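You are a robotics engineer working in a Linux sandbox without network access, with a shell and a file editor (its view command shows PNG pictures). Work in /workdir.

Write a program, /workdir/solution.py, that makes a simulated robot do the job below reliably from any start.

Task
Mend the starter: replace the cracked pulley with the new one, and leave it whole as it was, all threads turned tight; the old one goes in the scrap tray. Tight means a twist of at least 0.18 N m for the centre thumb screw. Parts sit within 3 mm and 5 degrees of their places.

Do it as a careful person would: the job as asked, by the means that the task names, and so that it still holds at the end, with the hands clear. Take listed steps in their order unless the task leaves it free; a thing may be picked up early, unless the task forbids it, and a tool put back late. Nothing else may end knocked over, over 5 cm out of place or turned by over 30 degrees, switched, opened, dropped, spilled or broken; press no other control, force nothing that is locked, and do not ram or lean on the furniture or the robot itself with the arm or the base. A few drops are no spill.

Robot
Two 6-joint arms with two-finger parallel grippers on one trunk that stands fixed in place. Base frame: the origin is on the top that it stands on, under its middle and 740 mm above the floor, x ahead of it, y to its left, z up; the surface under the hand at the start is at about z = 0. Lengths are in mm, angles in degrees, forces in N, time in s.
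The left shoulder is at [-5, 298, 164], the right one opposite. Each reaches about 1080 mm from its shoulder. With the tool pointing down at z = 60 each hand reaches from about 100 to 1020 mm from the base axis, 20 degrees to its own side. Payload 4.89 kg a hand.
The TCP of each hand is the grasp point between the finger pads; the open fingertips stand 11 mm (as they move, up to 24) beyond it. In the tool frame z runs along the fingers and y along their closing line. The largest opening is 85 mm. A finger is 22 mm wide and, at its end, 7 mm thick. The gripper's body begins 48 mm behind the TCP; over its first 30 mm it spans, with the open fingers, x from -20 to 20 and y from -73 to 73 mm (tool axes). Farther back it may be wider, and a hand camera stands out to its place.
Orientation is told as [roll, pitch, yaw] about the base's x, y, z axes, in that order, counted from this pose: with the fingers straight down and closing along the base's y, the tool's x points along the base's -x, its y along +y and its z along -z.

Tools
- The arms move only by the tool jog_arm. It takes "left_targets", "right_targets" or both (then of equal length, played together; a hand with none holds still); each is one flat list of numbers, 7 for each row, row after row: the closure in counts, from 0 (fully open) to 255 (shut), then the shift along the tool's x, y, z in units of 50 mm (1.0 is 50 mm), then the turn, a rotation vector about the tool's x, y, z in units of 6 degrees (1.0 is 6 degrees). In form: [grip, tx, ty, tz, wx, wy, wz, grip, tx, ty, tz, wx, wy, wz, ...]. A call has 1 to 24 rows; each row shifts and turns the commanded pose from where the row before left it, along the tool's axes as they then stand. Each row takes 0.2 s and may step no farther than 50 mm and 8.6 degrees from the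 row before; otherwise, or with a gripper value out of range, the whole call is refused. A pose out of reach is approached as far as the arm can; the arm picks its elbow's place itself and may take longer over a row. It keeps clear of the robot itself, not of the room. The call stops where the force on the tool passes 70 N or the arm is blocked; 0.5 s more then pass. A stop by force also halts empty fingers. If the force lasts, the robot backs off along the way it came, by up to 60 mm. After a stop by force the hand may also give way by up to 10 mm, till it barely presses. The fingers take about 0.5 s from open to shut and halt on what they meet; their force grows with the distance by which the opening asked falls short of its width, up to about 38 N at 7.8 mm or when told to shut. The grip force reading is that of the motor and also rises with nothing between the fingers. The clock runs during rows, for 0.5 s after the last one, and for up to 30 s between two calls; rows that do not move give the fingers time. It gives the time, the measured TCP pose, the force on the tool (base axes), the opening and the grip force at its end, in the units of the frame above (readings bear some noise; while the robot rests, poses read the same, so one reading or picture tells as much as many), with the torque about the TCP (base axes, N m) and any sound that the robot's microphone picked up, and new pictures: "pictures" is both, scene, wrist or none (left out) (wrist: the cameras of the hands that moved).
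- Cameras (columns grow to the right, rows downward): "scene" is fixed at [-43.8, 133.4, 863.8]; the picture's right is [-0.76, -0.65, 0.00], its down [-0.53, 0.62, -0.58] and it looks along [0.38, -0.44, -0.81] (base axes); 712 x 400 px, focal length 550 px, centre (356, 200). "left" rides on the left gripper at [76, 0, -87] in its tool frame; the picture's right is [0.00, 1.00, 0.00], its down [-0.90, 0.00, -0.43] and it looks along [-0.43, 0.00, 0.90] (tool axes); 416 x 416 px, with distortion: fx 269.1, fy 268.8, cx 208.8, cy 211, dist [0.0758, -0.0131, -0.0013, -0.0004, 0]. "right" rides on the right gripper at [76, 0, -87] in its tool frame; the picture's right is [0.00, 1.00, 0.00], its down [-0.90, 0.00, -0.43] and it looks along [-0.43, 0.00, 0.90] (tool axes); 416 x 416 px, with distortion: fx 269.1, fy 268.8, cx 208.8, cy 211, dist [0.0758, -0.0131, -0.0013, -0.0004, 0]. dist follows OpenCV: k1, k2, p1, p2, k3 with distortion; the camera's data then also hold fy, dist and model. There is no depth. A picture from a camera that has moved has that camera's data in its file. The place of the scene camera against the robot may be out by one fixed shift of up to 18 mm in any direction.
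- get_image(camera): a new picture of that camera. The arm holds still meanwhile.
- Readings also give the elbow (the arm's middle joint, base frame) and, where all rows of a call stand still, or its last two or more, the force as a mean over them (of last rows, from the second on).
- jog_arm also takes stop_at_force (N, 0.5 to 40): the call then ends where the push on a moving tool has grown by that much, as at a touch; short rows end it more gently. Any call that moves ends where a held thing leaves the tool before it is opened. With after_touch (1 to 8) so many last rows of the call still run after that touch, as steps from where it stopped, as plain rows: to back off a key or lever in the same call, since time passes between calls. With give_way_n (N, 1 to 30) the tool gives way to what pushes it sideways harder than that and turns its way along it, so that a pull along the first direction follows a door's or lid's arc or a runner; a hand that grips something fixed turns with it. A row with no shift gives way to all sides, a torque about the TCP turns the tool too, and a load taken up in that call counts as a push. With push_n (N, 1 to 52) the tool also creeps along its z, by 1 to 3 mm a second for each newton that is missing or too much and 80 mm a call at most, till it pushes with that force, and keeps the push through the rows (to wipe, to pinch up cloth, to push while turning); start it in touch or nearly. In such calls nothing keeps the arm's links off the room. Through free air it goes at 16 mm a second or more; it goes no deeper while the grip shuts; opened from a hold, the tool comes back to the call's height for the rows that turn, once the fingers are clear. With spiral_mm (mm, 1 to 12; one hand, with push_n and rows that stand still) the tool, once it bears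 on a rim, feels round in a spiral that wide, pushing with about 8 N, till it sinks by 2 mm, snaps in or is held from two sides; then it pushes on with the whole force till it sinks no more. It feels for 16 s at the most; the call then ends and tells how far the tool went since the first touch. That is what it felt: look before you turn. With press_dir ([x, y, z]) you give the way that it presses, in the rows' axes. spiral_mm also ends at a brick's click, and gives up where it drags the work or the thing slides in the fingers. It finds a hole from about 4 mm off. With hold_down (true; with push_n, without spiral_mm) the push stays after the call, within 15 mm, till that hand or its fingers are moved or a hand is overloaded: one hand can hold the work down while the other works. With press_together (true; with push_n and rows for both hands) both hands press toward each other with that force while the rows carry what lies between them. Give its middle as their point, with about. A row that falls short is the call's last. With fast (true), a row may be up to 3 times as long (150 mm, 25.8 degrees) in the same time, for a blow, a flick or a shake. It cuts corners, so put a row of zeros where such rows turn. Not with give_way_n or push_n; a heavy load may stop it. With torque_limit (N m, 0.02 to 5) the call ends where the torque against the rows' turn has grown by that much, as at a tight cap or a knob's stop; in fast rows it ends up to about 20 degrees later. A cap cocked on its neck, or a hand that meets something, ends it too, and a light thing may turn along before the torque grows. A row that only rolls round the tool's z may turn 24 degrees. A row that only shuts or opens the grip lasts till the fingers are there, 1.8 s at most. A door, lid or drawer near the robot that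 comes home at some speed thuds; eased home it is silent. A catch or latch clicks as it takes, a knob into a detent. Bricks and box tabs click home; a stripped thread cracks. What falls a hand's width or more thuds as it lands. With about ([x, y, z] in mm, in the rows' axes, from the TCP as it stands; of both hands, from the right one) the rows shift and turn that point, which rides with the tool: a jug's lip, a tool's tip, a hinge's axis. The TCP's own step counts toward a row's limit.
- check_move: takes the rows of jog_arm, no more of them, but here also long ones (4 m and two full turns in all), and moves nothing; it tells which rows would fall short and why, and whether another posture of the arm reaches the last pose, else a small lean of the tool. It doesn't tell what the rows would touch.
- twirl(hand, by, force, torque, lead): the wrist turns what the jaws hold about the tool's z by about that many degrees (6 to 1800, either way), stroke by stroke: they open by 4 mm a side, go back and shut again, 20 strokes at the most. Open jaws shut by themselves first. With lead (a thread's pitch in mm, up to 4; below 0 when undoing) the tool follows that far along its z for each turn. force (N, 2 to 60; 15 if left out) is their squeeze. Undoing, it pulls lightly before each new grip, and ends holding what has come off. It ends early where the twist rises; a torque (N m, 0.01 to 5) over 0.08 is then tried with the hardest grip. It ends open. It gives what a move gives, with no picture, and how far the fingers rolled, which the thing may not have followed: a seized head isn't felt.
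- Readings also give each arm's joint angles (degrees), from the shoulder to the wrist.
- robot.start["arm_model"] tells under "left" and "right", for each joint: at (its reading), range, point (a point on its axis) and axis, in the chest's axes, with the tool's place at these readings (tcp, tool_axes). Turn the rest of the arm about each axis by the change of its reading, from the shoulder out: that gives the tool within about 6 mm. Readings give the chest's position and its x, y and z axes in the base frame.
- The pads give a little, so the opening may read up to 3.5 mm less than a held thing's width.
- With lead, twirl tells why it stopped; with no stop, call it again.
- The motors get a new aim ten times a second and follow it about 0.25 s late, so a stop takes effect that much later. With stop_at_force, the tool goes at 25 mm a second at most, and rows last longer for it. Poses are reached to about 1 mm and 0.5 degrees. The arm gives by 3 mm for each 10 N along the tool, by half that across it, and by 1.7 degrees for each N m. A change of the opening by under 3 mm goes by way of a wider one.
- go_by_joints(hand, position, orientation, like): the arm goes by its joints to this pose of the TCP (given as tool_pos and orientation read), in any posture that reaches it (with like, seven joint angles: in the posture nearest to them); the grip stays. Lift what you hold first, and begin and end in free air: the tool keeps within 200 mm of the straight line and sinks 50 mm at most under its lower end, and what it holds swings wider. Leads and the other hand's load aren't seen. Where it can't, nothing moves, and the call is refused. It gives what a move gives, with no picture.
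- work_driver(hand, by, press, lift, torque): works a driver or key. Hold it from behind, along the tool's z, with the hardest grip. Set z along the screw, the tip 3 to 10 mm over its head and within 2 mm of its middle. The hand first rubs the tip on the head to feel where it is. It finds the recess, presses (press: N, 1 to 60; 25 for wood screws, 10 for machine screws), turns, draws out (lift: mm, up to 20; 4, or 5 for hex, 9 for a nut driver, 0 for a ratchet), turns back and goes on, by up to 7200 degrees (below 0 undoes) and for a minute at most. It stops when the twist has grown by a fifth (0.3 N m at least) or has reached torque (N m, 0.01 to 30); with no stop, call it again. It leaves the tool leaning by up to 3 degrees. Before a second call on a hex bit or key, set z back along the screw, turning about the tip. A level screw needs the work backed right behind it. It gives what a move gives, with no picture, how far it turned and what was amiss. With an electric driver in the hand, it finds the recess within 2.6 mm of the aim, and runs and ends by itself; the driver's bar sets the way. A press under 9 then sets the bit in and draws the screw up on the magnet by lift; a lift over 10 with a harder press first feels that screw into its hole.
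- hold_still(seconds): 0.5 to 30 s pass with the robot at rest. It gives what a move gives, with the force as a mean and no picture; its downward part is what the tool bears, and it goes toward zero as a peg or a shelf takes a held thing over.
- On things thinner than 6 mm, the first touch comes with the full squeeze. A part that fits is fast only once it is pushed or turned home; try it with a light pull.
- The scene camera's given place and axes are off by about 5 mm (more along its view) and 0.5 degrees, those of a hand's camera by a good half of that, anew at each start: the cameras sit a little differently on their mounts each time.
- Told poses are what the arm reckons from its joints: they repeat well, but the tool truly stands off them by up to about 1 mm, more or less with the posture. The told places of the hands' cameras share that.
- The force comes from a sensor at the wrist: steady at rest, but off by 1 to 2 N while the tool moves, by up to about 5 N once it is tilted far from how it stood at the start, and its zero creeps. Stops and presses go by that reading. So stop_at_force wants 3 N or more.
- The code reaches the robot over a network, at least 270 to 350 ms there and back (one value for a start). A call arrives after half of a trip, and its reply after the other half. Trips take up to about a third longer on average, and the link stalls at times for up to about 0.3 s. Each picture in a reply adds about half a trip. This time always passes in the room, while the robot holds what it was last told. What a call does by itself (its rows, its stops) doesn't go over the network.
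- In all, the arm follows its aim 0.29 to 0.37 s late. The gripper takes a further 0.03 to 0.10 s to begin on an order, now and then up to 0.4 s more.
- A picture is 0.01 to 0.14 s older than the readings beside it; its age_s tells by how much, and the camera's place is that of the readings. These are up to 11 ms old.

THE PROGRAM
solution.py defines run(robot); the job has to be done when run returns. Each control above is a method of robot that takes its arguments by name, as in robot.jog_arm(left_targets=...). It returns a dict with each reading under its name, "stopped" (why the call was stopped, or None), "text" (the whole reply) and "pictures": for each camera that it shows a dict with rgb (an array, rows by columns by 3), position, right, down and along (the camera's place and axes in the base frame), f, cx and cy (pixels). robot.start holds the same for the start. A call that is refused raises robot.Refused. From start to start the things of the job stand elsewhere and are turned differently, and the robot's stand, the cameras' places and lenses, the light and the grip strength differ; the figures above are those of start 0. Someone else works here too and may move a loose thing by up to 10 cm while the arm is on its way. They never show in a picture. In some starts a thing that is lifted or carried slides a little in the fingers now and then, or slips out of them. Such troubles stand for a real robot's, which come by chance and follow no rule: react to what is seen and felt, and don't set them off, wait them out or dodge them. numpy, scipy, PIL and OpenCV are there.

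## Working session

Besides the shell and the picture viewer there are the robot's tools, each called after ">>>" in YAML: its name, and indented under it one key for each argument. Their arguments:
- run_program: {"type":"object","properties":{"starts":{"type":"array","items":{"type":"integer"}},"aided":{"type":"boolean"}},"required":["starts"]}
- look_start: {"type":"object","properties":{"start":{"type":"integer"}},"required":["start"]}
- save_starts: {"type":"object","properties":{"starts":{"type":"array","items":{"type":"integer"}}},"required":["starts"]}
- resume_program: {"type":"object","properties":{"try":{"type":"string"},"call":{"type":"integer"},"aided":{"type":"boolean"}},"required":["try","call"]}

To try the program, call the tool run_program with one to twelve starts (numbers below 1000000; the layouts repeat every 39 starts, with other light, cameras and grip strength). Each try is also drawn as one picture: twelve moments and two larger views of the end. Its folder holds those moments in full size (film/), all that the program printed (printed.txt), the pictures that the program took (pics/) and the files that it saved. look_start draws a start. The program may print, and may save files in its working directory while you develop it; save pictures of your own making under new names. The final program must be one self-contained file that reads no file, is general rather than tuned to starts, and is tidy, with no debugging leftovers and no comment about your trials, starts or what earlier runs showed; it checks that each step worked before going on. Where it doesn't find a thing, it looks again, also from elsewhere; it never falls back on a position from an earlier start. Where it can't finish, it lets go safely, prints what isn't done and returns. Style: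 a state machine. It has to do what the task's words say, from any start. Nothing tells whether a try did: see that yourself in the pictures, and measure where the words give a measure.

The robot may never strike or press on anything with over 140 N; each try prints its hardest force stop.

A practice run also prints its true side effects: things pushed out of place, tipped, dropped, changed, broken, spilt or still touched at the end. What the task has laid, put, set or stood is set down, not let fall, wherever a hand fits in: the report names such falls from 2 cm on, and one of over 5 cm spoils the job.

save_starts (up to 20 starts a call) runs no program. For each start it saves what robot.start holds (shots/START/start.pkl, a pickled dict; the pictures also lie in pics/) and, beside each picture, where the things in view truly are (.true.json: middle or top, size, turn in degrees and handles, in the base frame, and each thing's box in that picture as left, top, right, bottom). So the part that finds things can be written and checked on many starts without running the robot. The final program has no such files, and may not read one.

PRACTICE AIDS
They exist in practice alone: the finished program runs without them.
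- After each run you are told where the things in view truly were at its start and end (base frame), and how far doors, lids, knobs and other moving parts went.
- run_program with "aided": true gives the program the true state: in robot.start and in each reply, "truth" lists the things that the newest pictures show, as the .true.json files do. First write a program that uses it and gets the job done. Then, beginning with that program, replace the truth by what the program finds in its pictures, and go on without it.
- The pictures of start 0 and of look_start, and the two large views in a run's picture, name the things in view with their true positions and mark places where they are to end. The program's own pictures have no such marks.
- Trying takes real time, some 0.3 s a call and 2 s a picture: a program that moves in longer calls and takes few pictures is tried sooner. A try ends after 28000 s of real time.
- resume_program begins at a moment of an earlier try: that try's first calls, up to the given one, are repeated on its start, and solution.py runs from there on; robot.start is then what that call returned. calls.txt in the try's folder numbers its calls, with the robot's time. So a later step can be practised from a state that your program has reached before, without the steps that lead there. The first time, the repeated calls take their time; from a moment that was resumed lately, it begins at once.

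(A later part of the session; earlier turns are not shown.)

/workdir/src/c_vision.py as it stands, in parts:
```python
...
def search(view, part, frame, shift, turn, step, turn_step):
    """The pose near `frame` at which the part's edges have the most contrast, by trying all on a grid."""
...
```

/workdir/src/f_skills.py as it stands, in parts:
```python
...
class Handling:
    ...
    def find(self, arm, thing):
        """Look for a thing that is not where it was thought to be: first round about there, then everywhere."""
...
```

>>> run_program:
  starts: [0,1,2,3,4,5,6,7,8,9,10,11]
  aided: true

```text
start 0: the program ran to its end; ended at 654 s after 780 calls; force stops 0; side effects: none; picture: runs/019_start0/film.png
truly, at the start (base frame, mm): recoil starter housing middle [256.0, -400.0, 24.0], turned -75.0 degrees; new pulley middle [173.0, -210.0, 16.0], turned -164.0 degrees; starter pawl middle [247.0, -395.0, 39.0], turned 105.0 degrees; friction plate middle [266.0, -397.0, 47.0], turned -75.0 degrees; centre thumb screw middle [266.0, -397.0, 50.0], turned -75.0 degrees; cracked pulley middle [266.0, -397.0, 28.0], turned -75.0 degrees; scrap top [260.0, -590.0, 4.0], turned -90.0 degrees; case thumb nut middle [379.0, 25.0, 8.0], turned -90.0 degrees; scrap tray middle [260.0, -590.0, 14.0], turned -90.0 degrees; case thumb nut middle [317.0, 25.0, 8.0], turned -90.0 degrees; gear case cover middle [362.0, 177.0, 22.0], turned -90.0 degrees; screw stand middle [345.0, -180.0, 10.0], turned -90.0 degrees; case thumb nut middle [255.0, 25.0, 8.0], turned -90.0 degrees; throttle lockout lever middle [117.0, -1136.0, 10.0], turned -84.0 degrees
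truly, at the end (base frame, mm): recoil starter housing middle [255.0, -394.0, 24.0], turned -92.0 degrees; new pulley middle [265.0, -394.0, 28.0], turned 89.0 degrees; starter pawl middle [247.0, -387.0, 39.0], turned 87.0 degrees; friction plate middle [264.0, -394.0, 47.0], turned -92.0 degrees; centre thumb screw middle [265.0, -394.0, 50.0], turned 172.0 degrees; cracked pulley middle [251.0, -96.0, 16.0], turned -76.0 degrees; scrap top [260.0, -590.0, 4.0], turned -90.0 degrees; leaflet middle [577.0, 450.0, 133.0], turned -90.0 degrees; gear case cover middle [362.0, 177.0, 22.0], turned -90.0 degrees; case thumb nut middle [379.0, 25.0, 8.0], turned -90.0 degrees; case thumb nut middle [317.0, 25.0, 8.0], turned -90.0 degrees
calibrate_right: the pictures of the cracked pulley do not agree
calibrate_right: the pictures of the cracked pulley do not agree
calibrate_right: the pictures of the cracked pulley do not agree
calibrate_right: the pictures of the cracked pulley do not agree
not done

start 1: the program ran to its end; ended at 14 s after 36 calls; force stops 0; side effects: none; picture: runs/019_start1/film.png
truly, at the start (base frame, mm): recoil starter housing middle [305.0, -370.0, 24.0], turned -90.0 degrees; new pulley middle [199.0, -144.0, 16.0], turned -171.0 degrees; starter pawl middle [333.0, -377.0, 39.0], turned -90.0 degrees; starter pawl middle [297.0, -363.0, 39.0], turned 90.0 degrees; friction plate middle [315.0, -370.0, 47.0], turned -90.0 degrees; centre thumb screw middle [315.0, -370.0, 50.0], turned -90.0 degrees; cracked pulley middle [315.0, -370.0, 28.0], turned -90.0 degrees; scrap top [310.0, -590.0, 4.0], turned -90.0 degrees; leaflet middle [572.0, -360.0, 133.0], turned -89.0 degrees; scrap tray middle [310.0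, -590.0, 14.0], turned -90.0 degrees; case thumb nut middle [367.0, 25.0, 8.0], turned -90.0 degrees; case thumb nut middle [429.0, 25.0, 8.0], turned -90.0 degrees; screw stand middle [395.0, -180.0, 10.0], turned -90.0 degrees; case thumb nut middle [305.0, 25.0, 8.0], turned -90.0 degrees; grease stopper middle [305.0, 135.0, 17.0], turned -90.0 degrees; gear case cover middle [412.0, 177.0, 22.0], turned -90.0 degrees
truly, at the end (base frame, mm): recoil starter housing middle [305.0, -370.0, 24.0], turned -90.0 degrees; new pulley middle [199.0, -144.0, 16.0], turned -171.0 degrees; starter pawl middle [333.0, -377.0, 39.0], turned -90.0 degrees; starter pawl middle [297.0, -363.0, 39.0], turned 90.0 degrees; friction plate middle [315.0, -370.0, 47.0], turned -90.0 degrees; centre thumb screw middle [315.0, -370.0, 50.0], turned -90.0 degrees; cracked pulley middle [315.0, -370.0, 28.0], turned -90.0 degrees; scrap top [310.0, -590.0, 4.0], turned -90.0 degrees; leaflet middle [572.0, -360.0, 133.0], turned -89.0 degrees; scrap tray middle [310.0, -590.0, 14.0], turned -90.0 degrees; case thumb nut middle [367.0, 25.0, 8.0], turned -90.0 degrees; case thumb nut middle [429.0, 25.0, 8.0], turned -90.0 degrees; screw stand middle [395.0, -180.0, 10.0], turned -90.0 degrees; case thumb nut middle [305.0, 25.0, 8.0], turned -90.0 degrees; grease stopper middle [305.0, 135.0, 17.0], turned -90.0 degrees; gear case cover middle [412.0, 177.0, 22.0], turned -90.0 degrees
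clear_the_right_arm: the right arm does not get to [-390. -680.  330.]
clear_the_right_arm: the right arm does not get to [-390. -680.  330.]
clear_the_right_arm: the right arm does not get to [-390. -680.  330.]
clear_the_right_arm: the right arm does not get to [-390. -680.  330.]
not done

start 2: the program ran to its end; ended at 333 s after 228 calls; force stops 0; side effects: rs pawl0 is still touched; picture: runs/019_start2/film.png
truly, at the start (base frame, mm): recoil starter housing middle [205.0, -420.0, 24.0], turned -90.0 degrees; new pulley middle [167.0, -213.0, 16.0], turned -118.0 degrees; starter pawl middle [233.0, -427.0, 39.0], turned -90.0 degrees; friction plate middle [215.0, -420.0, 47.0], turned -90.0 degrees; centre thumb screw middle [215.0, -420.0, 50.0], turned -90.0 degrees; cracked pulley middle [215.0, -420.0, 28.0], turned -90.0 degrees; scrap top [210.0, -640.0, 4.0], turned -90.0 degrees; scrap tray middle [210.0, -640.0, 14.0], turned -90.0 degrees; throttle lockout lever middle [68.0, -1186.0, 10.0], turned -84.0 degrees; upper handle shell middle [223.0, -1218.0, 7.0], turned -86.0 degrees
truly, at the end (base frame, mm): recoil starter housing middle [205.0, -421.0, 24.0], turned -90.0 degrees; new pulley middle [215.0, -421.0, 28.0], turned -90.0 degrees; starter pawl middle [277.0, -123.0, 39.0], turned -90.0 degrees; starter pawl middle [241.0, -109.0, 27.0], turned 92.0 degrees; friction plate middle [230.0, -285.0, 7.0], turned -90.0 degrees; centre thumb screw middle [295.0, -231.0, 24.0], turned -130.0 degrees; cracked pulley middle [259.0, -116.0, 16.0], turned -90.0 degrees; scrap top [210.0, -640.0, 4.0], turned -90.0 degrees; case thumb nut middle [267.0, -25.0, 8.0], turned -90.0 degrees; screw stand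 middle [295.0, -230.0, 10.0], turned -90.0 degrees; case thumb nut middle [329.0, -25.0, 8.0], turned -90.0 degrees; case thumb nut middle [205.0, -25.0, 8.0], turned -90.0 degrees; gear case cover middle [312.0, 127.0, 22.0], turned -90.0 degrees; leaflet middle [472.0, -412.0, 133.0], turned -87.0 degrees
fit_pawls: the place for the pawl is out of reach
fit_pawls: the place for the pawl is out of reach
fit_pawls: the place for the pawl is out of reach
fit_pawls: the place for the pawl is out of reach
not done

start 3: the program ran to its end; ended at 332 s after 253 calls; force stops 0; side effects: rs pawl1 is still touched; picture: runs/019_start3/film.png
truly, at the start (base frame, mm): recoil starter housing middle [205.0, -420.0, 24.0], turned -90.0 degrees; new pulley middle [148.0, -214.0, 16.0], turned 28.0 degrees; starter pawl middle [233.0, -427.0, 39.0], turned -90.0 degrees; friction plate middle [215.0, -420.0, 47.0], turned -90.0 degrees; centre thumb screw middle [215.0, -420.0, 50.0], turned -90.0 degrees; cracked pulley middle [215.0, -420.0, 28.0], turned -90.0 degrees; scrap top [210.0, -640.0, 4.0], turned -90.0 degrees; case thumb nut middle [329.0, -25.0, 8.0], turned -90.0 degrees; screw stand middle [295.0, -230.0, 10.0], turned -90.0 degrees; gear case cover middle [312.0, 127.0, 22.0], turned -90.0 degrees; scrap tray middle [210.0, -640.0, 14.0], turned -90.0 degrees; upper handle shell middle [223.0, -1218.0, 7.0], turned -86.0 degrees; leaflet middle [461.0, -423.0, 133.0], turned -84.0 degrees
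truly, at the end (base frame, mm): recoil starter housing middle [206.0, -420.0, 24.0], turned -89.0 degrees; new pulley middle [216.0, -420.0, 28.0], turned -89.0 degrees; starter pawl middle [235.0, -427.0, 39.0], turned -88.0 degrees; starter pawl middle [223.0, -109.0, 39.0], turned 90.0 degrees; friction plate middle [226.0, -280.0, 7.0], turned -90.0 degrees; centre thumb screw middle [296.0, -230.0, 24.0], turned -143.0 degrees; cracked pulley middle [241.0, -116.0, 16.0], turned -91.0 degrees; scrap top [210.0, -640.0, 4.0], turned -90.0 degrees; case thumb nut middle [205.0, -25.0, 8.0], turned -90.0 degrees; case thumb nut middle [267.0, -25.0, 8.0], turned -90.0 degrees; case thumb nut middle [329.0, -25.0, 8.0], turned -90.0 degrees; screw stand middle [295.0, -230.0, 10.0], turned -90.0 degrees; pin block middle [205.0, 140.0, 7.0], turned -90.0 degrees; gear case cover middle [312.0, 127.0, 22.0], turned -90.0 degrees; leaflet middle [461.0, -423.0, 133.0], turned -84.0 degrees
fit_pawls: the place for the pawl is out of reach
fit_pawls: the place for the pawl is out of reach
fit_pawls: the place for the pawl is out of reach
fit_pawls: the place for the pawl is out of reach
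not done

start 4: the program ran to its end; ended at 636 s after 764 calls; force stops 0; side effects: none; picture: runs/019_start4/film.png
truly, at the start (base frame, mm): recoil starter housing middle [284.0, -379.0, 24.0], turned -69.0 degrees; new pulley middle [258.0, -155.0, 16.0], turned -65.0 degrees; friction plate middle [293.0, -375.0, 47.0], turned -69.0 degrees; centre thumb screw middle [293.0, -375.0, 50.0], turned -69.0 degrees; cracked pulley middle [293.0, -375.0, 28.0], turned -69.0 degrees; scrap top [310.0, -590.0, 4.0], turned -90.0 degrees; screw stand middle [395.0, -180.0, 10.0], turned -90.0 degrees; case thumb nut middle [429.0, 25.0, 8.0], turned -90.0 degrees; leaflet middle [573.0, -382.0, 133.0], turned -99.0 degrees; scrap tray middle [310.0, -590.0, 14.0], turned -90.0 degrees; gear case cover middle [412.0, 177.0, 22.0], turned -90.0 degrees; pin block middle [305.0, 190.0, 7.0], turned -90.0 degrees
truly, at the end (base frame, mm): recoil starter housing middle [282.0, -379.0, 24.0], turned -69.0 degrees; new pulley middle [291.0, -375.0, 28.0], turned -69.0 degrees; starter pawl middle [272.0, -376.0, 39.0], turned 113.0 degrees; friction plate middle [291.0, -376.0, 47.0], turned -55.0 degrees; centre thumb screw middle [291.0, -376.0, 50.0], turned -169.0 degrees; cracked pulley middle [356.0, -60.0, 16.0], turned -75.0 degrees; scrap top [310.0, -590.0, 4.0], turned -90.0 degrees; gear case cover middle [412.0, 177.0, 22.0], turned -90.0 degrees; leaflet middle [627.0, 450.0, 133.0], turned -90.0 degrees; pin block middle [305.0, 190.0, 7.0], turned -90.0 degrees; grease stopper middle [305.0, 135.0, 17.0], turned -90.0 degrees; case thumb nut middle [429.0, 25.0, 8.0], turned -90.0 degrees; case thumb nut middle [367.0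, 25.0, 8.0], turned -90.0 degrees; case thumb nut middle [305.0, 25.0, 8.0], turned -90.0 degrees
calibrate_right: the pictures of the cracked pulley do not agree
calibrate_right: the pictures of the cracked pulley do not agree
calibrate_right: the pictures of the cracked pulley do not agree
calibrate_right: the pictures of the cracked pulley do not agree
not done

start 5: the program ran to its end; ended at 606 s after 768 calls; force stops 0; side effects: none; picture: runs/019_start5/film.png
truly, at the start (base frame, mm): recoil starter housing middle [305.0, -270.0, 24.0], turned -90.0 degrees; starter pawl middle [332.0, -277.0, 39.0], turned -90.0 degrees; friction plate middle [315.0, -270.0, 47.0], turned -90.0 degrees; centre thumb screw middle [315.0, -270.0, 50.0], turned -90.0 degrees; cracked pulley middle [315.0, -270.0, 28.0], turned -90.0 degrees; scrap top [310.0, -490.0, 4.0], turned -90.0 degrees; screw stand middle [395.0, -80.0, 10.0], turned -90.0 degrees; scrap tray middle [310.0, -490.0, 14.0], turned -90.0 degrees; leaflet middle [556.0, -388.0, 133.0], turned -96.0 degrees; case thumb nut middle [429.0, 125.0, 8.0], turned -90.0 degrees; case thumb nut middle [367.0, 125.0, 8.0], turned -90.0 degrees; case thumb nut middle [305.0, 125.0, 8.0], turned -90.0 degrees; grease stopper middle [305.0, 235.0, 17.0], turned -90.0 degrees; gear case cover middle [412.0, 277.0, 22.0], turned -90.0 degrees
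truly, at the end (base frame, mm): recoil starter housing middle [304.0, -269.0, 24.0], turned -96.0 degrees; new pulley middle [314.0, -270.0, 28.0], turned 84.0 degrees; friction plate middle [314.0, -269.0, 47.0], turned -83.0 degrees; centre thumb screw middle [314.0, -269.0, 50.0], turned 168.0 degrees; cracked pulley middle [175.0, -135.0, 16.0], turned -90.0 degrees; scrap top [310.0, -490.0, 4.0], turned -90.0 degrees; pin block middle [305.0, 290.0, 7.0], turned -90.0 degrees; leaflet middle [627.0, 550.0, 133.0], turned -90.0 degrees; gear case base middle [369.0, 552.0, 31.0], turned -90.0 degrees
calibrate_right: the pictures of the cracked pulley do not agree
calibrate_right: the pictures of the cracked pulley do not agree
calibrate_right: the pictures of the cracked pulley do not agree
calibrate_right: the pictures of the cracked pulley do not agree
not done

start 6: the program ran to its end; ended at 482 s after 366 calls; force stops 0; side effects: none; picture: runs/019_start6/film.png
truly, at the start (base frame, mm): recoil starter housing middle [309.0, -369.0, 24.0], turned -82.0 degrees; new pulley middle [273.0, -160.0, 16.0], turned 39.0 degrees; starter pawl middle [338.0, -372.0, 39.0], turned -83.0 degrees; friction plate middle [319.0, -368.0, 47.0], turned -82.0 degrees; centre thumb screw middle [319.0, -368.0, 50.0], turned -82.0 degrees; cracked pulley middle [319.0, -368.0, 28.0], turned -82.0 degrees; scrap top [310.0, -590.0, 4.0], turned -90.0 degrees; leaflet middle [613.0, -438.0, 133.0], turned -95.0 degrees; scrap tray middle [310.0, -590.0, 14.0], turned -90.0 degrees; case thumb nut middle [367.0, 25.0, 8.0], turned -90.0 degrees; case thumb nut middle [429.0, 25.0, 8.0], turned -90.0 degrees; case thumb nut middle [305.0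, 25.0, 8.0], turned -90.0 degrees; screw stand middle [395.0, -180.0, 10.0], turned -90.0 degrees; grease stopper middle [305.0, 135.0, 17.0], turned -90.0 degrees; gear case cover middle [412.0, 177.0, 22.0], turned -90.0 degrees; dowel pin middle [305.0, 190.0, 16.0], turned -90.0 degrees
truly, at the end (base frame, mm): recoil starter housing middle [309.0, -369.0, 24.0], turned -82.0 degrees; new pulley middle [273.0, -160.0, 16.0], turned 39.0 degrees; starter pawl middle [337.0, -372.0, 39.0], turned -82.0 degrees; starter pawl middle [301.0, -363.0, 39.0], turned 98.0 degrees; friction plate middle [329.0, -237.0, 7.0], turned -82.0 degrees; centre thumb screw middle [396.0, -180.0, 24.0], turned -139.0 degrees; cracked pulley middle [319.0, -368.0, 28.0], turned -82.0 degrees; scrap top [310.0, -590.0, 4.0], turned -90.0 degrees; grease stopper middle [305.0, 135.0, 17.0], turned -90.0 degrees; case thumb nut middle [305.0, 25.0, 8.0], turned -90.0 degrees; case thumb nut middle [367.0, 25.0, 8.0], turned -90.0 degrees; dowel pin middle [305.0, 190.0, 16.0], turned -90.0 degrees; pin block middle [305.0, 190.0, 7.0], turned -90.0 degrees; case thumb nut middle [429.0, 25.0, 8.0], turned -90.0 degrees; gear case cover middle [412.0, 177.0, 22.0], turned -90.0 degrees; screw stand middle [395.0, -180.0, 10.0], turned -90.0 degrees
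remove_plate: the friction plate slipped out of the fingers
remove_plate: the friction plate does not stay where it was seen
remove_plate: the friction plate does not stay where it was seen
remove_plate: the friction plate does not stay where it was seen
not done

start 7: the program ran to its end; ended at 655 s after 769 calls; force stops 0; side effects: none; picture: runs/019_start7/film.png
truly, at the start (base frame, mm): recoil starter housing middle [305.0, -320.0, 24.0], turned -90.0 degrees; new pulley middle [143.0, -118.0, 16.0], turned 161.0 degrees; friction plate middle [315.0, -320.0, 47.0], turned -90.0 degrees; centre thumb screw middle [315.0, -320.0, 50.0], turned -90.0 degrees; cracked pulley middle [315.0, -320.0, 28.0], turned -90.0 degrees; scrap top [310.0, -540.0, 4.0], turned -90.0 degrees; screw stand middle [395.0, -130.0, 10.0], turned -90.0 degrees; case thumb nut middle [429.0, 75.0, 8.0], turned -90.0 degrees; case thumb nut middle [367.0, 75.0, 8.0], turned -90.0 degrees; case thumb nut middle [305.0, 75.0, 8.0], turned -90.0 degrees; leaflet middle [598.0, -326.0, 133.0], turned -97.0 degrees; scrap tray middle [310.0, -540.0, 14.0], turned -90.0 degrees; gear case cover middle [412.0, 227.0, 22.0], turned -90.0 degrees; pin block middle [305.0, 240.0, 7.0], turned -90.0 degrees
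truly, at the end (base frame, mm): recoil starter housing middle [306.0, -320.0, 24.0], turned -91.0 degrees; new pulley middle [316.0, -320.0, 28.0], turned 89.0 degrees; friction plate middle [316.0, -320.0, 47.0], turned -91.0 degrees; centre thumb screw middle [316.0, -320.0, 50.0], turned 175.0 degrees; cracked pulley middle [271.0, -60.0, 16.0], turned -90.0 degrees; scrap top [310.0, -540.0, 4.0], turned -90.0 degrees; gear case cover middle [412.0, 227.0, 22.0], turned -90.0 degrees; leaflet middle [627.0, 500.0, 133.0], turned -90.0 degrees; case thumb nut middle [429.0, 75.0, 8.0], turned -90.0 degrees; case thumb nut middle [367.0, 75.0, 8.0], turned -90.0 degrees; case thumb nut middle [305.0, 75.0, 8.0], turned -90.0 degrees
calibrate_right: the pictures of the cracked pulley do not agree
calibrate_right: the pictures of the cracked pulley do not agree
calibrate_right: the pictures of the cracked pulley do not agree
calibrate_right: the pictures of the cracked pulley do not agree
not done

start 8: the program ran to its end; ended at 654 s after 772 calls; force stops 0; side effects: none; picture: runs/019_start8/film.png
truly, at the start (base frame, mm): recoil starter housing middle [306.0, -339.0, 24.0], turned -77.0 degrees; new pulley middle [240.0, -123.0, 16.0], turned 88.0 degrees; starter pawl middle [334.0, -340.0, 39.0], turned -78.0 degrees; friction plate middle [316.0, -337.0, 47.0], turned -77.0 degrees; centre thumb screw middle [316.0, -337.0, 50.0], turned -77.0 degrees; cracked pulley middle [316.0, -337.0, 28.0], turned -77.0 degrees; scrap top [310.0, -540.0, 4.0], turned -90.0 degrees; leaflet middle [549.0, -380.0, 133.0], turned -90.0 degrees; case thumb nut middle [429.0, 75.0, 8.0], turned -90.0 degrees; screw stand middle [395.0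, -130.0, 10.0], turned -90.0 degrees; case thumb nut middle [367.0, 75.0, 8.0], turned -90.0 degrees; scrap tray middle [310.0, -540.0, 14.0], turned -90.0 degrees; case thumb nut middle [305.0, 75.0, 8.0], turned -90.0 degrees; gear case cover middle [412.0, 227.0, 22.0], turned -90.0 degrees; grease stopper middle [305.0, 185.0, 17.0], turned -90.0 degrees; pin block middle [305.0, 240.0, 7.0], turned -90.0 degrees
truly, at the end (base frame, mm): recoil starter housing middle [305.0, -338.0, 24.0], turned -79.0 degrees; new pulley middle [315.0, -336.0, 28.0], turned 101.0 degrees; starter pawl middle [296.0, -332.0, 39.0], turned 103.0 degrees; friction plate middle [315.0, -336.0, 47.0], turned -79.0 degrees; centre thumb screw middle [315.0, -336.0, 50.0], turned -177.0 degrees; cracked pulley middle [330.0, -21.0, 16.0], turned -75.0 degrees; scrap top [310.0, -540.0, 4.0], turned -90.0 degrees; gear case cover middle [412.0, 227.0, 22.0], turned -90.0 degrees; leaflet middle [627.0, 500.0, 133.0], turned -90.0 degrees; case thumb nut middle [429.0, 75.0, 8.0], turned -90.0 degrees; case thumb nut middle [367.0, 75.0, 8.0], turned -90.0 degrees
calibrate_right: the pictures of the cracked pulley do not agree
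calibrate_right: the pictures of the cracked pulley do not agree
calibrate_right: the pictures of the cracked pulley do not agree
calibrate_right: the pictures of the cracked pulley do not agree
not done

start 9: the program ran to its end; ended at 167 s after 182 calls; force stops 0; side effects: none; picture: runs/019_start9/film.png
truly, at the start (base frame, mm): recoil starter housing middle [205.0, -420.0, 24.0], turned -90.0 degrees; new pulley middle [159.0, -187.0, 16.0], turned -110.0 degrees; starter pawl middle [197.0, -413.0, 39.0], turned 90.0 degrees; friction plate middle [215.0, -420.0, 47.0], turned -90.0 degrees; centre thumb screw middle [215.0, -420.0, 50.0], turned -90.0 degrees; cracked pulley middle [215.0, -420.0, 28.0], turned -90.0 degrees; scrap top [210.0, -640.0, 4.0], turned -90.0 degrees; case thumb nut middle [329.0, -25.0, 8.0], turned -90.0 degrees; screw stand middle [295.0, -230.0, 10.0], turned -90.0 degrees; gear case cover middle [312.0, 127.0, 22.0], turned -90.0 degrees; leaflet middle [465.0, -377.0, 133.0], turned -86.0 degrees; scrap tray middle [210.0, -640.0, 14.0], turned -90.0 degrees
truly, at the end (base frame, mm): recoil starter housing middle [205.0, -420.0, 24.0], turned -90.0 degrees; new pulley middle [159.0, -187.0, 16.0], turned -110.0 degrees; friction plate middle [215.0, -420.0, 47.0], turned -90.0 degrees; centre thumb screw middle [215.0, -420.0, 50.0], turned -90.0 degrees; cracked pulley middle [215.0, -420.0, 28.0], turned -90.0 degrees; scrap top [210.0, -640.0, 4.0], turned -90.0 degrees; gear case cover middle [312.0, 127.0, 22.0], turned -90.0 degrees; grease stopper middle [205.0, 85.0, 17.0], turned -90.0 degrees; dowel pin middle [205.0, 140.0, 16.0], turned -90.0 degrees; pin block middle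 [205.0, 140.0, 7.0], turned -90.0 degrees; dowel pin middle [205.0, 195.0, 16.0], turned -90.0 degrees; case thumb nut middle [267.0, -25.0, 8.0], turned -90.0 degrees; case thumb nut middle [205.0, -25.0, 8.0], turned -90.0 degrees; case thumb nut middle [329.0, -25.0, 8.0], turned -90.0 degrees; gear case base middle [269.0, 402.0, 31.0], turned -90.0 degrees
survey: not found: scrap tray
survey: not found: scrap tray
survey: not found: scrap tray
survey: not found: scrap tray
not done

start 10: the program ran to its end; ended at 364 s after 819 calls; force stops 0; side effects: none; picture: runs/019_start10/film.png
truly, at the start (base frame, mm): recoil starter housing middle [205.0, -420.0, 24.0], turned -90.0 degrees; new pulley middle [29.0, -268.0, 16.0], turned 74.0 degrees; friction plate middle [215.0, -420.0, 47.0], turned -90.0 degrees; centre thumb screw middle [215.0, -420.0, 50.0], turned -90.0 degrees; cracked pulley middle [215.0, -420.0, 28.0], turned -90.0 degrees; scrap top [210.0, -640.0, 4.0], turned -90.0 degrees; case thumb nut middle [329.0, -25.0, 8.0], turned -90.0 degrees; case thumb nut middle [267.0, -25.0, 8.0], turned -90.0 degrees; gear case cover middle [312.0, 127.0, 22.0], turned -90.0 degrees; screw stand middle [295.0, -230.0, 10.0], turned -90.0 degrees; scrap tray middle [210.0, -640.0, 14.0], turned -90.0 degrees; throttle lockout lever middle [68.0, -1186.0, 10.0], turned -84.0 degrees; upper handle shell middle [223.0, -1218.0, 7.0], turned -86.0 degrees; pin block middle [205.0, 140.0, 7.0], turned -90.0 degrees; leaflet middle [438.0, -405.0, 133.0], turned -91.0 degrees
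truly, at the end (base frame, mm): recoil starter housing middle [205.0, -420.0, 24.0], turned -90.0 degrees; new pulley middle [29.0, -268.0, 16.0], turned 74.0 degrees; starter pawl middle [197.0, -413.0, 39.0], turned 90.0 degrees; friction plate middle [215.0, -420.0, 47.0], turned -90.0 degrees; centre thumb screw middle [215.0, -420.0, 50.0], turned -90.0 degrees; cracked pulley middle [215.0, -420.0, 28.0], turned -90.0 degrees; scrap top [210.0, -640.0, 4.0], turned -90.0 degrees; leaflet middle [438.0, -405.0, 133.0], turned -91.0 degrees; screw stand middle [295.0, -230.0, 10.0], turned -90.0 degrees; scrap tray middle [210.0, -640.0, 14.0], turned -90.0 degrees
survey: not found: scrap tray
survey: not found: scrap tray
undo_screw: the thumb screw is out of reach
undo_screw: the thumb screw is out of reach
undo_screw: the thumb screw is out of reach
undo_screw: the thumb screw is out of reach
not done

start 11: the program ran to its end; ended at 664 s after 766 calls; force stops 0; side effects: none; picture: runs/019_start11/film.png
truly, at the start (base frame, mm): recoil starter housing middle [305.0, -320.0, 24.0], turned -90.0 degrees; new pulley middle [267.0, -160.0, 16.0], turned 95.0 degrees; starter pawl middle [333.0, -327.0, 39.0], turned -90.0 degrees; starter pawl middle [297.0, -313.0, 39.0], turned 90.0 degrees; friction plate middle [315.0, -320.0, 47.0], turned -90.0 degrees; centre thumb screw middle [315.0, -320.0, 50.0], turned -90.0 degrees; cracked pulley middle [315.0, -320.0, 28.0], turned -90.0 degrees; scrap top [310.0, -540.0, 4.0], turned -90.0 degrees; leaflet middle [590.0, -343.0, 133.0], turned -95.0 degrees; scrap tray middle [310.0, -540.0, 14.0], turned -90.0 degrees; case thumb nut middle [429.0, 75.0, 8.0], turned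 -90.0 degrees; screw stand middle [395.0, -130.0, 10.0], turned -90.0 degrees; gear case cover middle [412.0, 227.0, 22.0], turned -90.0 degrees
truly, at the end (base frame, mm): recoil starter housing middle [306.0, -318.0, 24.0], turned -94.0 degrees; new pulley middle [316.0, -318.0, 28.0], turned 86.0 degrees; starter pawl middle [299.0, -310.0, 39.0], turned 90.0 degrees; friction plate middle [315.0, -319.0, 47.0], turned 5.0 degrees; centre thumb screw middle [315.0, -318.0, 50.0], turned 166.0 degrees; cracked pulley middle [316.0, -28.0, 16.0], turned -91.0 degrees; scrap top [310.0, -540.0, 4.0], turned -90.0 degrees; leaflet middle [627.0, 500.0, 133.0], turned -90.0 degrees; case thumb nut middle [429.0, 75.0, 8.0], turned -90.0 degrees
calibrate_right: the pictures of the cracked pulley do not agree
calibrate_right: the pictures of the cracked pulley do not agree
calibrate_right: the pictures of the cracked pulley do not agree
calibrate_right: the pictures of the cracked pulley do not agree
not done
```

```bash
cd /workdir && cat > s.py <<'EOF'
import sys,re,glob
import numpy as np
run=sys.argv[1]
for d in sorted(glob.glob(f'runs/{run}_start*'),key=lambda d:int(d.split('start')[-1])):
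    if len(sys.argv)>2 and d.split('start')[-1] not in sys.argv[2:]: continue
    out=[];state='';hold=None;last={};nchk=0;t=0
    for l in open(d+'/log.txt'):
        w=l.split()
        try: t=float(w[0])
        except Exception: out.append('EXC '+l.strip()[:150]); continue
        k=w[1]
        if k=='STATE': state=w[2]
        elif k=='chk': nchk+=1
        elif k=='TROUBLE': out.append('%.0f T:%s'%(t,' '.join(w[2:])))
        elif k=='hold': hold=np.array(re.search(r'\[(.*?)\]',l)[1].split(),float)
        elif k=='load':
            o=np.array(re.search(r'\[(.*?)\]',l)[1].split(),float); q=float(re.search(r' (\d\.\d\d) ',l)[1])
            if hold is not None and np.abs(o-hold).max()>1.3 or q<0.7: out.append('%.0f slide %s q%.2f %s %s'%(t,w[2],q,np.round(o-hold,1),l[l.find('tilt'):].strip()))
            hold=o
        elif k=='rec':
            name=re.search(r'rec (.*?) (True|False)',l)
            if name[2]=='False': out.append('%.0f %s norec %s'%(t,state,name[1]))
            else:
                p=np.array(re.search(r'\[(.*?)\]',l)[1].split(),float); e=re.search(r'ERR \[(.*?)\] z(\S+) yaw (\S+)',l)
                if e and state[:3]!='cal':
                    er=np.array(e[1].split(),float)
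                    if np.abs(er).max()>1.5 or abs(float(e[2]))>1.5 or abs(float(e[3]))>3: out.append('%.0f %s err %s %s'%(t,state,name[1],l[l.find('ERR'):].strip()))
                if name[1] in last and np.linalg.norm(p-last[name[1]])>12 and name[1] in('housing','screw stand','scrap tray'): out.append('%.0f MOVED %s %s'%(t,name[1],p-last[name[1]]))
                last[name[1]]=p
        elif k=='lower' and w[2]=='False': out.append('%.0f %s lower %s'%(t,state,' '.join(w[3:5])))
        elif k=='twists': out.append('%.0f %s'%(t,' '.join(w[2:])))
        elif k=='jog':
            if 'heard' in l: out.append('%.0f %s'%(t,l[l.find('heard'):].strip()[:60]))
            if 'push_n\': 5' in l: out.append('%.0f %s wiggle'%(t,state))
            if 'out of reach' in l or 'blocked' in l or '70 N' in l: out.append('%.0f %s %s'%(t,state,l.strip()[-110:]))
        elif k=='NOTE': out.append('%.0f %s'%(t,' '.join(w[2:])))
    print('==',d.split('_')[-1],'t=%.0f'%t,'chk',nchk,'last',state)
    prev=None
    for o in out[:int(30)]:
        if o.split(' ',1)[1]!=prev: print('   ',o[:170])
        prev=o.split(' ',1)[1]
EOF
python3 s.py 019
```

```text
== start0 t=490 chk 540 last calibrate_right
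    177 slide friction q0.55 [0.9 0.3 0.1] tilt 0.2 ERR [-0. -0.] z-0.5 yaw 0.0 tilt 0
    324 slide thumb q0.55 [-0.3  0.3  2.5] tilt 0.3 ERR [2.5 0.4] z2.7 yaw 0.0 tilt 1
    330 start_screw wiggle
    339 start_screw lower over 2.6
    343 slide thumb q0.44 [ 0.2  0.1 -0.4] tilt 0.4 ERR [2.4 0.7] z1.8 yaw 0.0 tilt 0
    350 start_screw wiggle
    483 [0.0, 0.04, 0.06, 0.1, 0.13, 0.13, 0.13, 0.14, 0.16, 0.19, 0.14, 0.19, 0.21, 0.23, 0.18] wound 2241
    490 T:calibrate_right the pictures of the cracked pulley do not agree
== start1 t=0 chk 36 last clear_the_right_arm
    0 T:clear_the_right_arm the right arm does not get to [-390. -680. 330.]
== start2 t=319 chk 87 last fit_pawls
    319 T:fit_pawls the place for the pawl is out of reach
== start3 t=322 chk 93 last fit_pawls
    190 stow_screw wiggle
    211 slide friction q0.68 [ 0.6 -0.1 -6.1] tilt 0.0 ERR [ 0.3 -0.3] z-0.2 yaw 0.0 tilt 0
    322 T:fit_pawls the place for the pawl is out of reach
== start4 t=459 chk 540 last calibrate_right
    171 slide friction q0.64 [ 0.3 -0.3 -0.7] tilt 0.7 ERR [-0.5 -0.3] z-0.5 yaw 0.0 tilt 0
    452 [0.0, 0.06, 0.08, 0.08, 0.11, 0.15, 0.19, 0.2, 0.26] wound 2202
    459 T:calibrate_right the pictures of the cracked pulley do not agree
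== start5 t=441 chk 540 last calibrate_right
    170 slide friction q0.59 [ 0.5 -0.1  0. ] tilt 0.2 ERR [-0.2 -0.5] z0.3 yaw 0.0 tilt 0
    314 start_screw wiggle
    434 [0.0, 0.05, 0.09, 0.11, 0.13, 0.16, 0.18, 0.21, 0.25, 0.25, 0.26] wound 2214
    441 T:calibrate_right the pictures of the cracked pulley do not agree
== start6 t=481 chk 6 last remove_plate
    159 slide thumb q0.69 [ 0.2  0.  -0.6] tilt 0.1 ERR [0.1 0.4] z-0.7 yaw 0.0 tilt 0
    184 T:remove_plate the friction plate slipped out of the fingers
    187 remove_plate norec friction plate
    290 T:remove_plate the friction plate does not stay where it was seen
    294 remove_plate norec friction plate
== start7 t=462 chk 540 last calibrate_right
    165 stow_screw wiggle
    167 stow_screw err thumb screw ERR [1.6 0.3] z-0.0 yaw 0.0 tilt 0
    183 slide friction q0.78 [1.5 0.  0.5] tilt 0.3 ERR [ 0.3 -0.2] z0.1 yaw 0.0 tilt 1
    209 slide cracked q0.90 [ 1.4 -0.1  0.5] tilt 0.2 ERR [ 0.4 -0.1] z0.4 yaw 0.4 tilt 0
    285 slide pawl q0.94 [ 0.5 -0.2  1.5] tilt 0.3 ERR [1.6 0.6] z1.4 yaw -1.8 tilt 0
    318 start_screw err thumb screw ERR [1.8 0. ] z-0.0 yaw 0.0 tilt 0
    330 slide thumb q0.55 [1.  0.  1.4] tilt 0.2 ERR [1.6 0.5] z1.2 yaw 0.0 tilt 1
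    455 [0.0, 0.05, 0.06, 0.07, 0.11, 0.17, 0.17, 0.2, 0.27] wound 2205
    462 T:calibrate_right the pictures of the cracked pulley do not agree
== start8 t=465 chk 540 last calibrate_right
    158 stow_screw wiggle
    177 slide friction q0.64 [ 0.4 -0.3  0. ] tilt 0.3 ERR [-0.5  0.5] z-0.5 yaw 0.0 tilt 1
    330 slide thumb q0.62 [-0.2 -0.2  1.1] tilt 0.3 ERR [1.3 0.6] z1.0 yaw 0.0 tilt 1
    458 [0.0, 0.05, 0.06, 0.09, 0.1, 0.15, 0.19, 0.21, 0.24, 0.24, 0.29] wound 2212
    465 T:calibrate_right the pictures of the cracked pulley do not agree
== start9 t=160 chk 96 last survey
    43 T:survey not found: scrap tray
== start10 t=130 chk 748 last undo_screw
    43 T:survey not found: scrap tray
    130 T:undo_screw the thumb screw is out of reach
== start11 t=452 chk 540 last calibrate_right
    174 slide friction q0.69 [0.7 0.4 0. ] tilt 0.5 ERR [-0.4 -0.7] z0.8 yaw 0.0 tilt 0
    445 [0.0, 0.04, 0.06, 0.08, 0.11, 0.13, 0.16, 0.21, 0.24, 0.24, 0.17, 0.21] wound 2220
    452 T:calibrate_right the pictures of the cracked pulley do not agree
```

```bash
cd /workdir && grep -A14 'STATE remove_plate' runs/019_start6/log.txt | head -24 | cut -c1-250; echo; awk '$1>=464 && $1<=490' runs/019_start0/log.txt | grep -v 'chk.*row' | cut -c1-200 | head -40; grep -A6 'STATE calibrate_right' runs/019_start0/log.txt | head -7 | cut -c1-250; head -4 runs/019_start1/log.txt | cut -c1-250; grep -A12 'STATE start_screw' runs/019_start0/log.txt | cut -c1-200
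```

```text
 167.8 STATE remove_plate
 167.8   spot friction plate [ 330. -235.    0.]
 171.9     jog l 7  [319.8, -367.8, 111.3] [0.1, -0.1, 172.8] F [0.8, -0.1, -0.6] Mz 0.02 w 64.4 0.1 
 171.9   look 13 left [ 320.6 -367.7  111.4    0.2   -0.2 -187.2]
 171.9   rec housing True 1.00/0.79 [ 319.8 -367.3    3. ] 38.2 ERR [0.9 0.3] z0.0 yaw 0.2 tilt 0
 171.9   rec friction plate True  [ 319.8 -367.3   40. ] 38.2 ERR [0.8 0.7] z0.0 yaw 0.0 tilt 0
 173.9     jog l 2  [319.9, -367.2, 96.1] [-0.3, 0.1, 173.3] F [-0.1, 0.1, -0.2] Mz 0.02 w 64.4 0.1 
 176.3     jog l 7 {'stop_at_force': 7} [320.1, -367.6, 66.6] [-0.3, 0.1, 173.3] F [0.7, 0.2, 0.0] Mz 0.03 w 64.4 0.1 
 178.3     jog l 4  [320.1, -367.5, 67.0] [0.1, -0.1, 173.3] F [0.6, -0.4, -0.3] Mz 0.01 w 48.4 20.9 
 178.3   hold friction plate [  0.3   0.  -27. ] yaw -135.1
 180.2     jog l 4 {'stop_at_force': 10} [319.9, -367.2, 78.4] [0.1, -0.1, 173.3] F [0.8, -0.1, -1.3] Mz -0.01 w 48.4 20.8 
 183.9     jog l 9  [330.3, -234.9, 75.6] [0.3, 0.0, 179.8] F [0.4, 0.1, 0.0] Mz 0.02 w 43.3 0.1 stopped in row 9 (left hand): the held thing left the tool; the commanded pose is now the measured one
 183.9 TROUBLE remove_plate the friction plate slipped out of the fingers
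 183.9   end remove_plate cpu 0.2
 183.9 STATE remove_plate
 183.9   spot friction plate [ 170. -205.    0.]
 187.0     jog l 4  [329.7, -234.6, 119.8] [0.3, 0.0, 179.8] F [0.4, 0.5, -1.1] Mz 0.0 w 64.4 0.1 
 187.0   look 14 left [ 330.2 -234.7  119.8    0.4   -0.  -180.2]
 187.0   rec friction plate False 0.18/0.58 0.18/0.58 0.32/0.54 0.14/0.58 0.38/0.34 [ 330.  -235.    48.6] 44.7 ERR [1. 2.] z48.6 yaw 0.0 tilt 0
 189.5     jog l 3  [270.3, -234.9, 149.7] [-0.1, 0.3, 179.8] F [0.7, 0.4, -0.4] Mz 0.01 w 64.4 0.0 
 189.5   look 15 left [ 271.1 -235.2  149.7   -0.     0.2 -180.2]
 189.5   rec friction plate False 0.27/0.58 0.23/0.40 0.24/0.52 0.24/0.58 0.14/0.55 [ 330.  -235.    48.6] 44.7 ERR [1. 2.] z48.6 yaw 0.0 tilt 0
 196.2     jog l 24  [297.1, -196.6, 150.2] [0.1, 0.1, 19.0] F [0.5, 0.0, -0.5] Mz 0.01 w 64.4 0.1 
 199.6     jog l 12  [309.3, -178.9, 149.6] [0.1, 0.1, 110.1] F [1.0, -0.3, -0.2] Mz 0.02 w 64.4 0.1 

 466.1     jog l 7 {'push_n': 7.0} [263.4, -394.6, 83.3] [0.1, 0.0, 58.6] F [-1.1, 1.0, 7.5] Mz 0.14 w 25.6 37.7 
 468.5     jog l 7 {'push_n': 7.0} [263.5, -394.4, 83.3] [0.0, 0.2, 53.7] F [-2.5, 0.4, 7.6] Mz 0.16 w 25.6 38.2 
 470.9     jog l 7 {'push_n': 7.0} [263.7, -394.4, 83.2] [0.0, 0.0, 48.6] F [-1.1, 0.3, 6.2] Mz 0.19 w 25.6 37.7 
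 473.3     jog l 7 {'push_n': 7.0} [263.4, -394.7, 83.1] [-0.1, 0.2, 43.7] F [-1.0, -3.9, 7.6] Mz 0.14 w 25.6 38.2 
 475.6     jog l 7 {'push_n': 7.0} [263.8, -394.5, 83.1] [-0.1, 0.3, 38.7] F [0.4, -2.1, 5.9] Mz 0.19 w 25.6 37.7 
 478.0     jog l 7 {'push_n': 7.0} [263.4, -394.1, 83.0] [-0.2, 0.0, 33.5] F [-2.3, -0.5, 7.3] Mz 0.21 w 25.6 37.8 
 480.4     jog l 7 {'push_n': 7.0} [263.4, -394.3, 82.9] [-0.2, 0.1, 28.6] F [-2.6, -1.3, 7.5] Mz 0.23 w 25.6 38.2 
 482.8     jog l 7 {'push_n': 7.0} [263.8, -394.2, 82.9] [-0.2, 0.2, 23.8] F [-1.2, 0.1, 8.0] Mz 0.18 w 25.6 37.8 
 482.8   twists [0.0, 0.04, 0.06, 0.1, 0.13, 0.13, 0.13, 0.14, 0.16, 0.19, 0.14, 0.19, 0.21, 0.23, 0.18] wound 2241
 485.0     jog l 5  [263.8, -393.7, 142.1] [-0.2, 0.2, 23.2] F [-1.6, -0.5, 0.5] Mz -0.06 w 36.5 0.1 
 485.0   end tighten_screw cpu 0.2
 485.0 STATE clear_the_left_arm
 485.0   look 35 left [ 263.9 -393.7  142.5   -0.2    0.2   23.2]
 485.0   rec housing True 0.98/0.62 [ 265.3 -393.3    3. ] -91.6 ERR [0.3 1. ] z0.0 yaw 0.4 tilt 0
 490.1 STATE calibrate_right
 490.1       chk right hand would fall short: row 3, 4, 5, 6, 7, 8, 9, 10, 11, 12, 13, 14, 15, 16, 17, 18, 19, 20, 21, 22, 23, 24 (row 3: joint 1 a
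 490.1       chk right hand would fall short: row 2, 3, 4, 5, 6, 7, 8, 9, 10, 11, 12, 13, 14, 15, 16, 17, 18, 19, 20, 21, 22 (row 2: joint 1 at its
 490.1       chk right hand would fall short: row 4, 5, 6, 7, 8, 9, 10, 11, 12, 13, 14, 15, 16, 17, 18, 19, 20 (row 4: joint 6 at its end (1 is at 
 490.1       chk right hand would fall short: row 4, 5, 6, 7, 8, 9, 10, 11, 12, 13, 14, 15, 16, 17, 18, 19, 20, 21, 22 (row 4: joint 6 at its end (
 490.1       chk right hand would fall short: row 2, 3, 4, 5, 6, 7, 8, 9, 10, 11, 12, 13, 14, 15, 16, 17, 18, 19, 20 (row 2: joint 1 at its end (1 
 490.1       chk right hand would fall short: row 1, 2, 3, 4, 5, 6, 7, 8, 9, 10, 11, 12, 13, 14, 15, 16, 17, 18, 19, 20, 21, 22 (row 1: joint 1 at 
   0.0 STATE clear_the_right_arm
   0.0       chk right hand would fall short: row 8, 9, 10, 11, 12, 13, 14, 15, 16, 17, 18, 19, 20 (row 8: the arm would meet the other arm; short 
   0.0       chk right hand would fall short: row 8, 9, 10, 11, 12, 13, 14, 15, 16, 17, 18, 19, 20 (row 8: the arm would meet the other arm; short 
   0.0       chk right hand would fall short: row 12, 13, 14, 15, 16, 17, 18, 19, 20, 21 (row 12: the arm would meet the other arm; short by 42.0 m
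 308.2 STATE start_screw
 311.4     jog l 7  [345.3, -179.2, 93.6] [0.3, -0.2, -179.9] F [-1.3, -0.8, 0.1] Mz -0.02 w 35.5 0.1 
 311.4   look 31 left [ 345.8 -178.5   93.4    0.2    0.  -179.9]
 311.4   rec thumb screw True 0.80/0.50 [ 346.6 -179.1    8. ] 45.2 ERR [0.6 0.9] z0.0 yaw 0.0 tilt 0
 313.3     jog l 2  [346.9, -178.7, 78.5] [-0.2, 0.2, -179.9] F [-0.8, -0.9, 0.9] Mz -0.02 w 35.5 0.1 
 315.9     jog l 8 {'stop_at_force': 7} [346.9, -179.2, 48.6] [-0.2, 0.2, -179.9] F [0.2, -1.0, 0.5] Mz -0.02 w 35.5 0.0 
 317.8     jog l 4  [346.8, -179.2, 48.5] [0.1, -0.2, -179.9] F [0.0, -1.2, 1.4] Mz -0.02 w 25.3 22.2 
 317.8   hold thumb screw [  0.1   0.  -40.5] yaw -134.9
 319.6     jog l 4 {'stop_at_force': 10} [346.8, -179.1, 60.2] [0.1, -0.2, -179.9] F [-0.9, -2.1, 1.1] Mz -0.03 w 25.3 22.4 
 323.5     jog l 11  [266.9, -395.7, 99.3] [0.1, -0.2, -179.9] F [-0.4, -1.3, 0.9] Mz 0.0 w 25.3 22.3 
 323.5   look 32 left [ 267.3 -395.2   99.6    0.1    0.  -179.9]
 323.5   load thumb screw 0.55 [ -0.2   0.3 -38. ] yaw -134.9 tilt 0.3 ERR [2.5 0.4] z2.7 yaw 0.0 tilt 1
 323.5   rec housing True 1.00/0.50 [ 266.7 -395.9    3. ] -74.8 ERR [0.  0.5] z0.0 yaw 0.2 tilt 0
```

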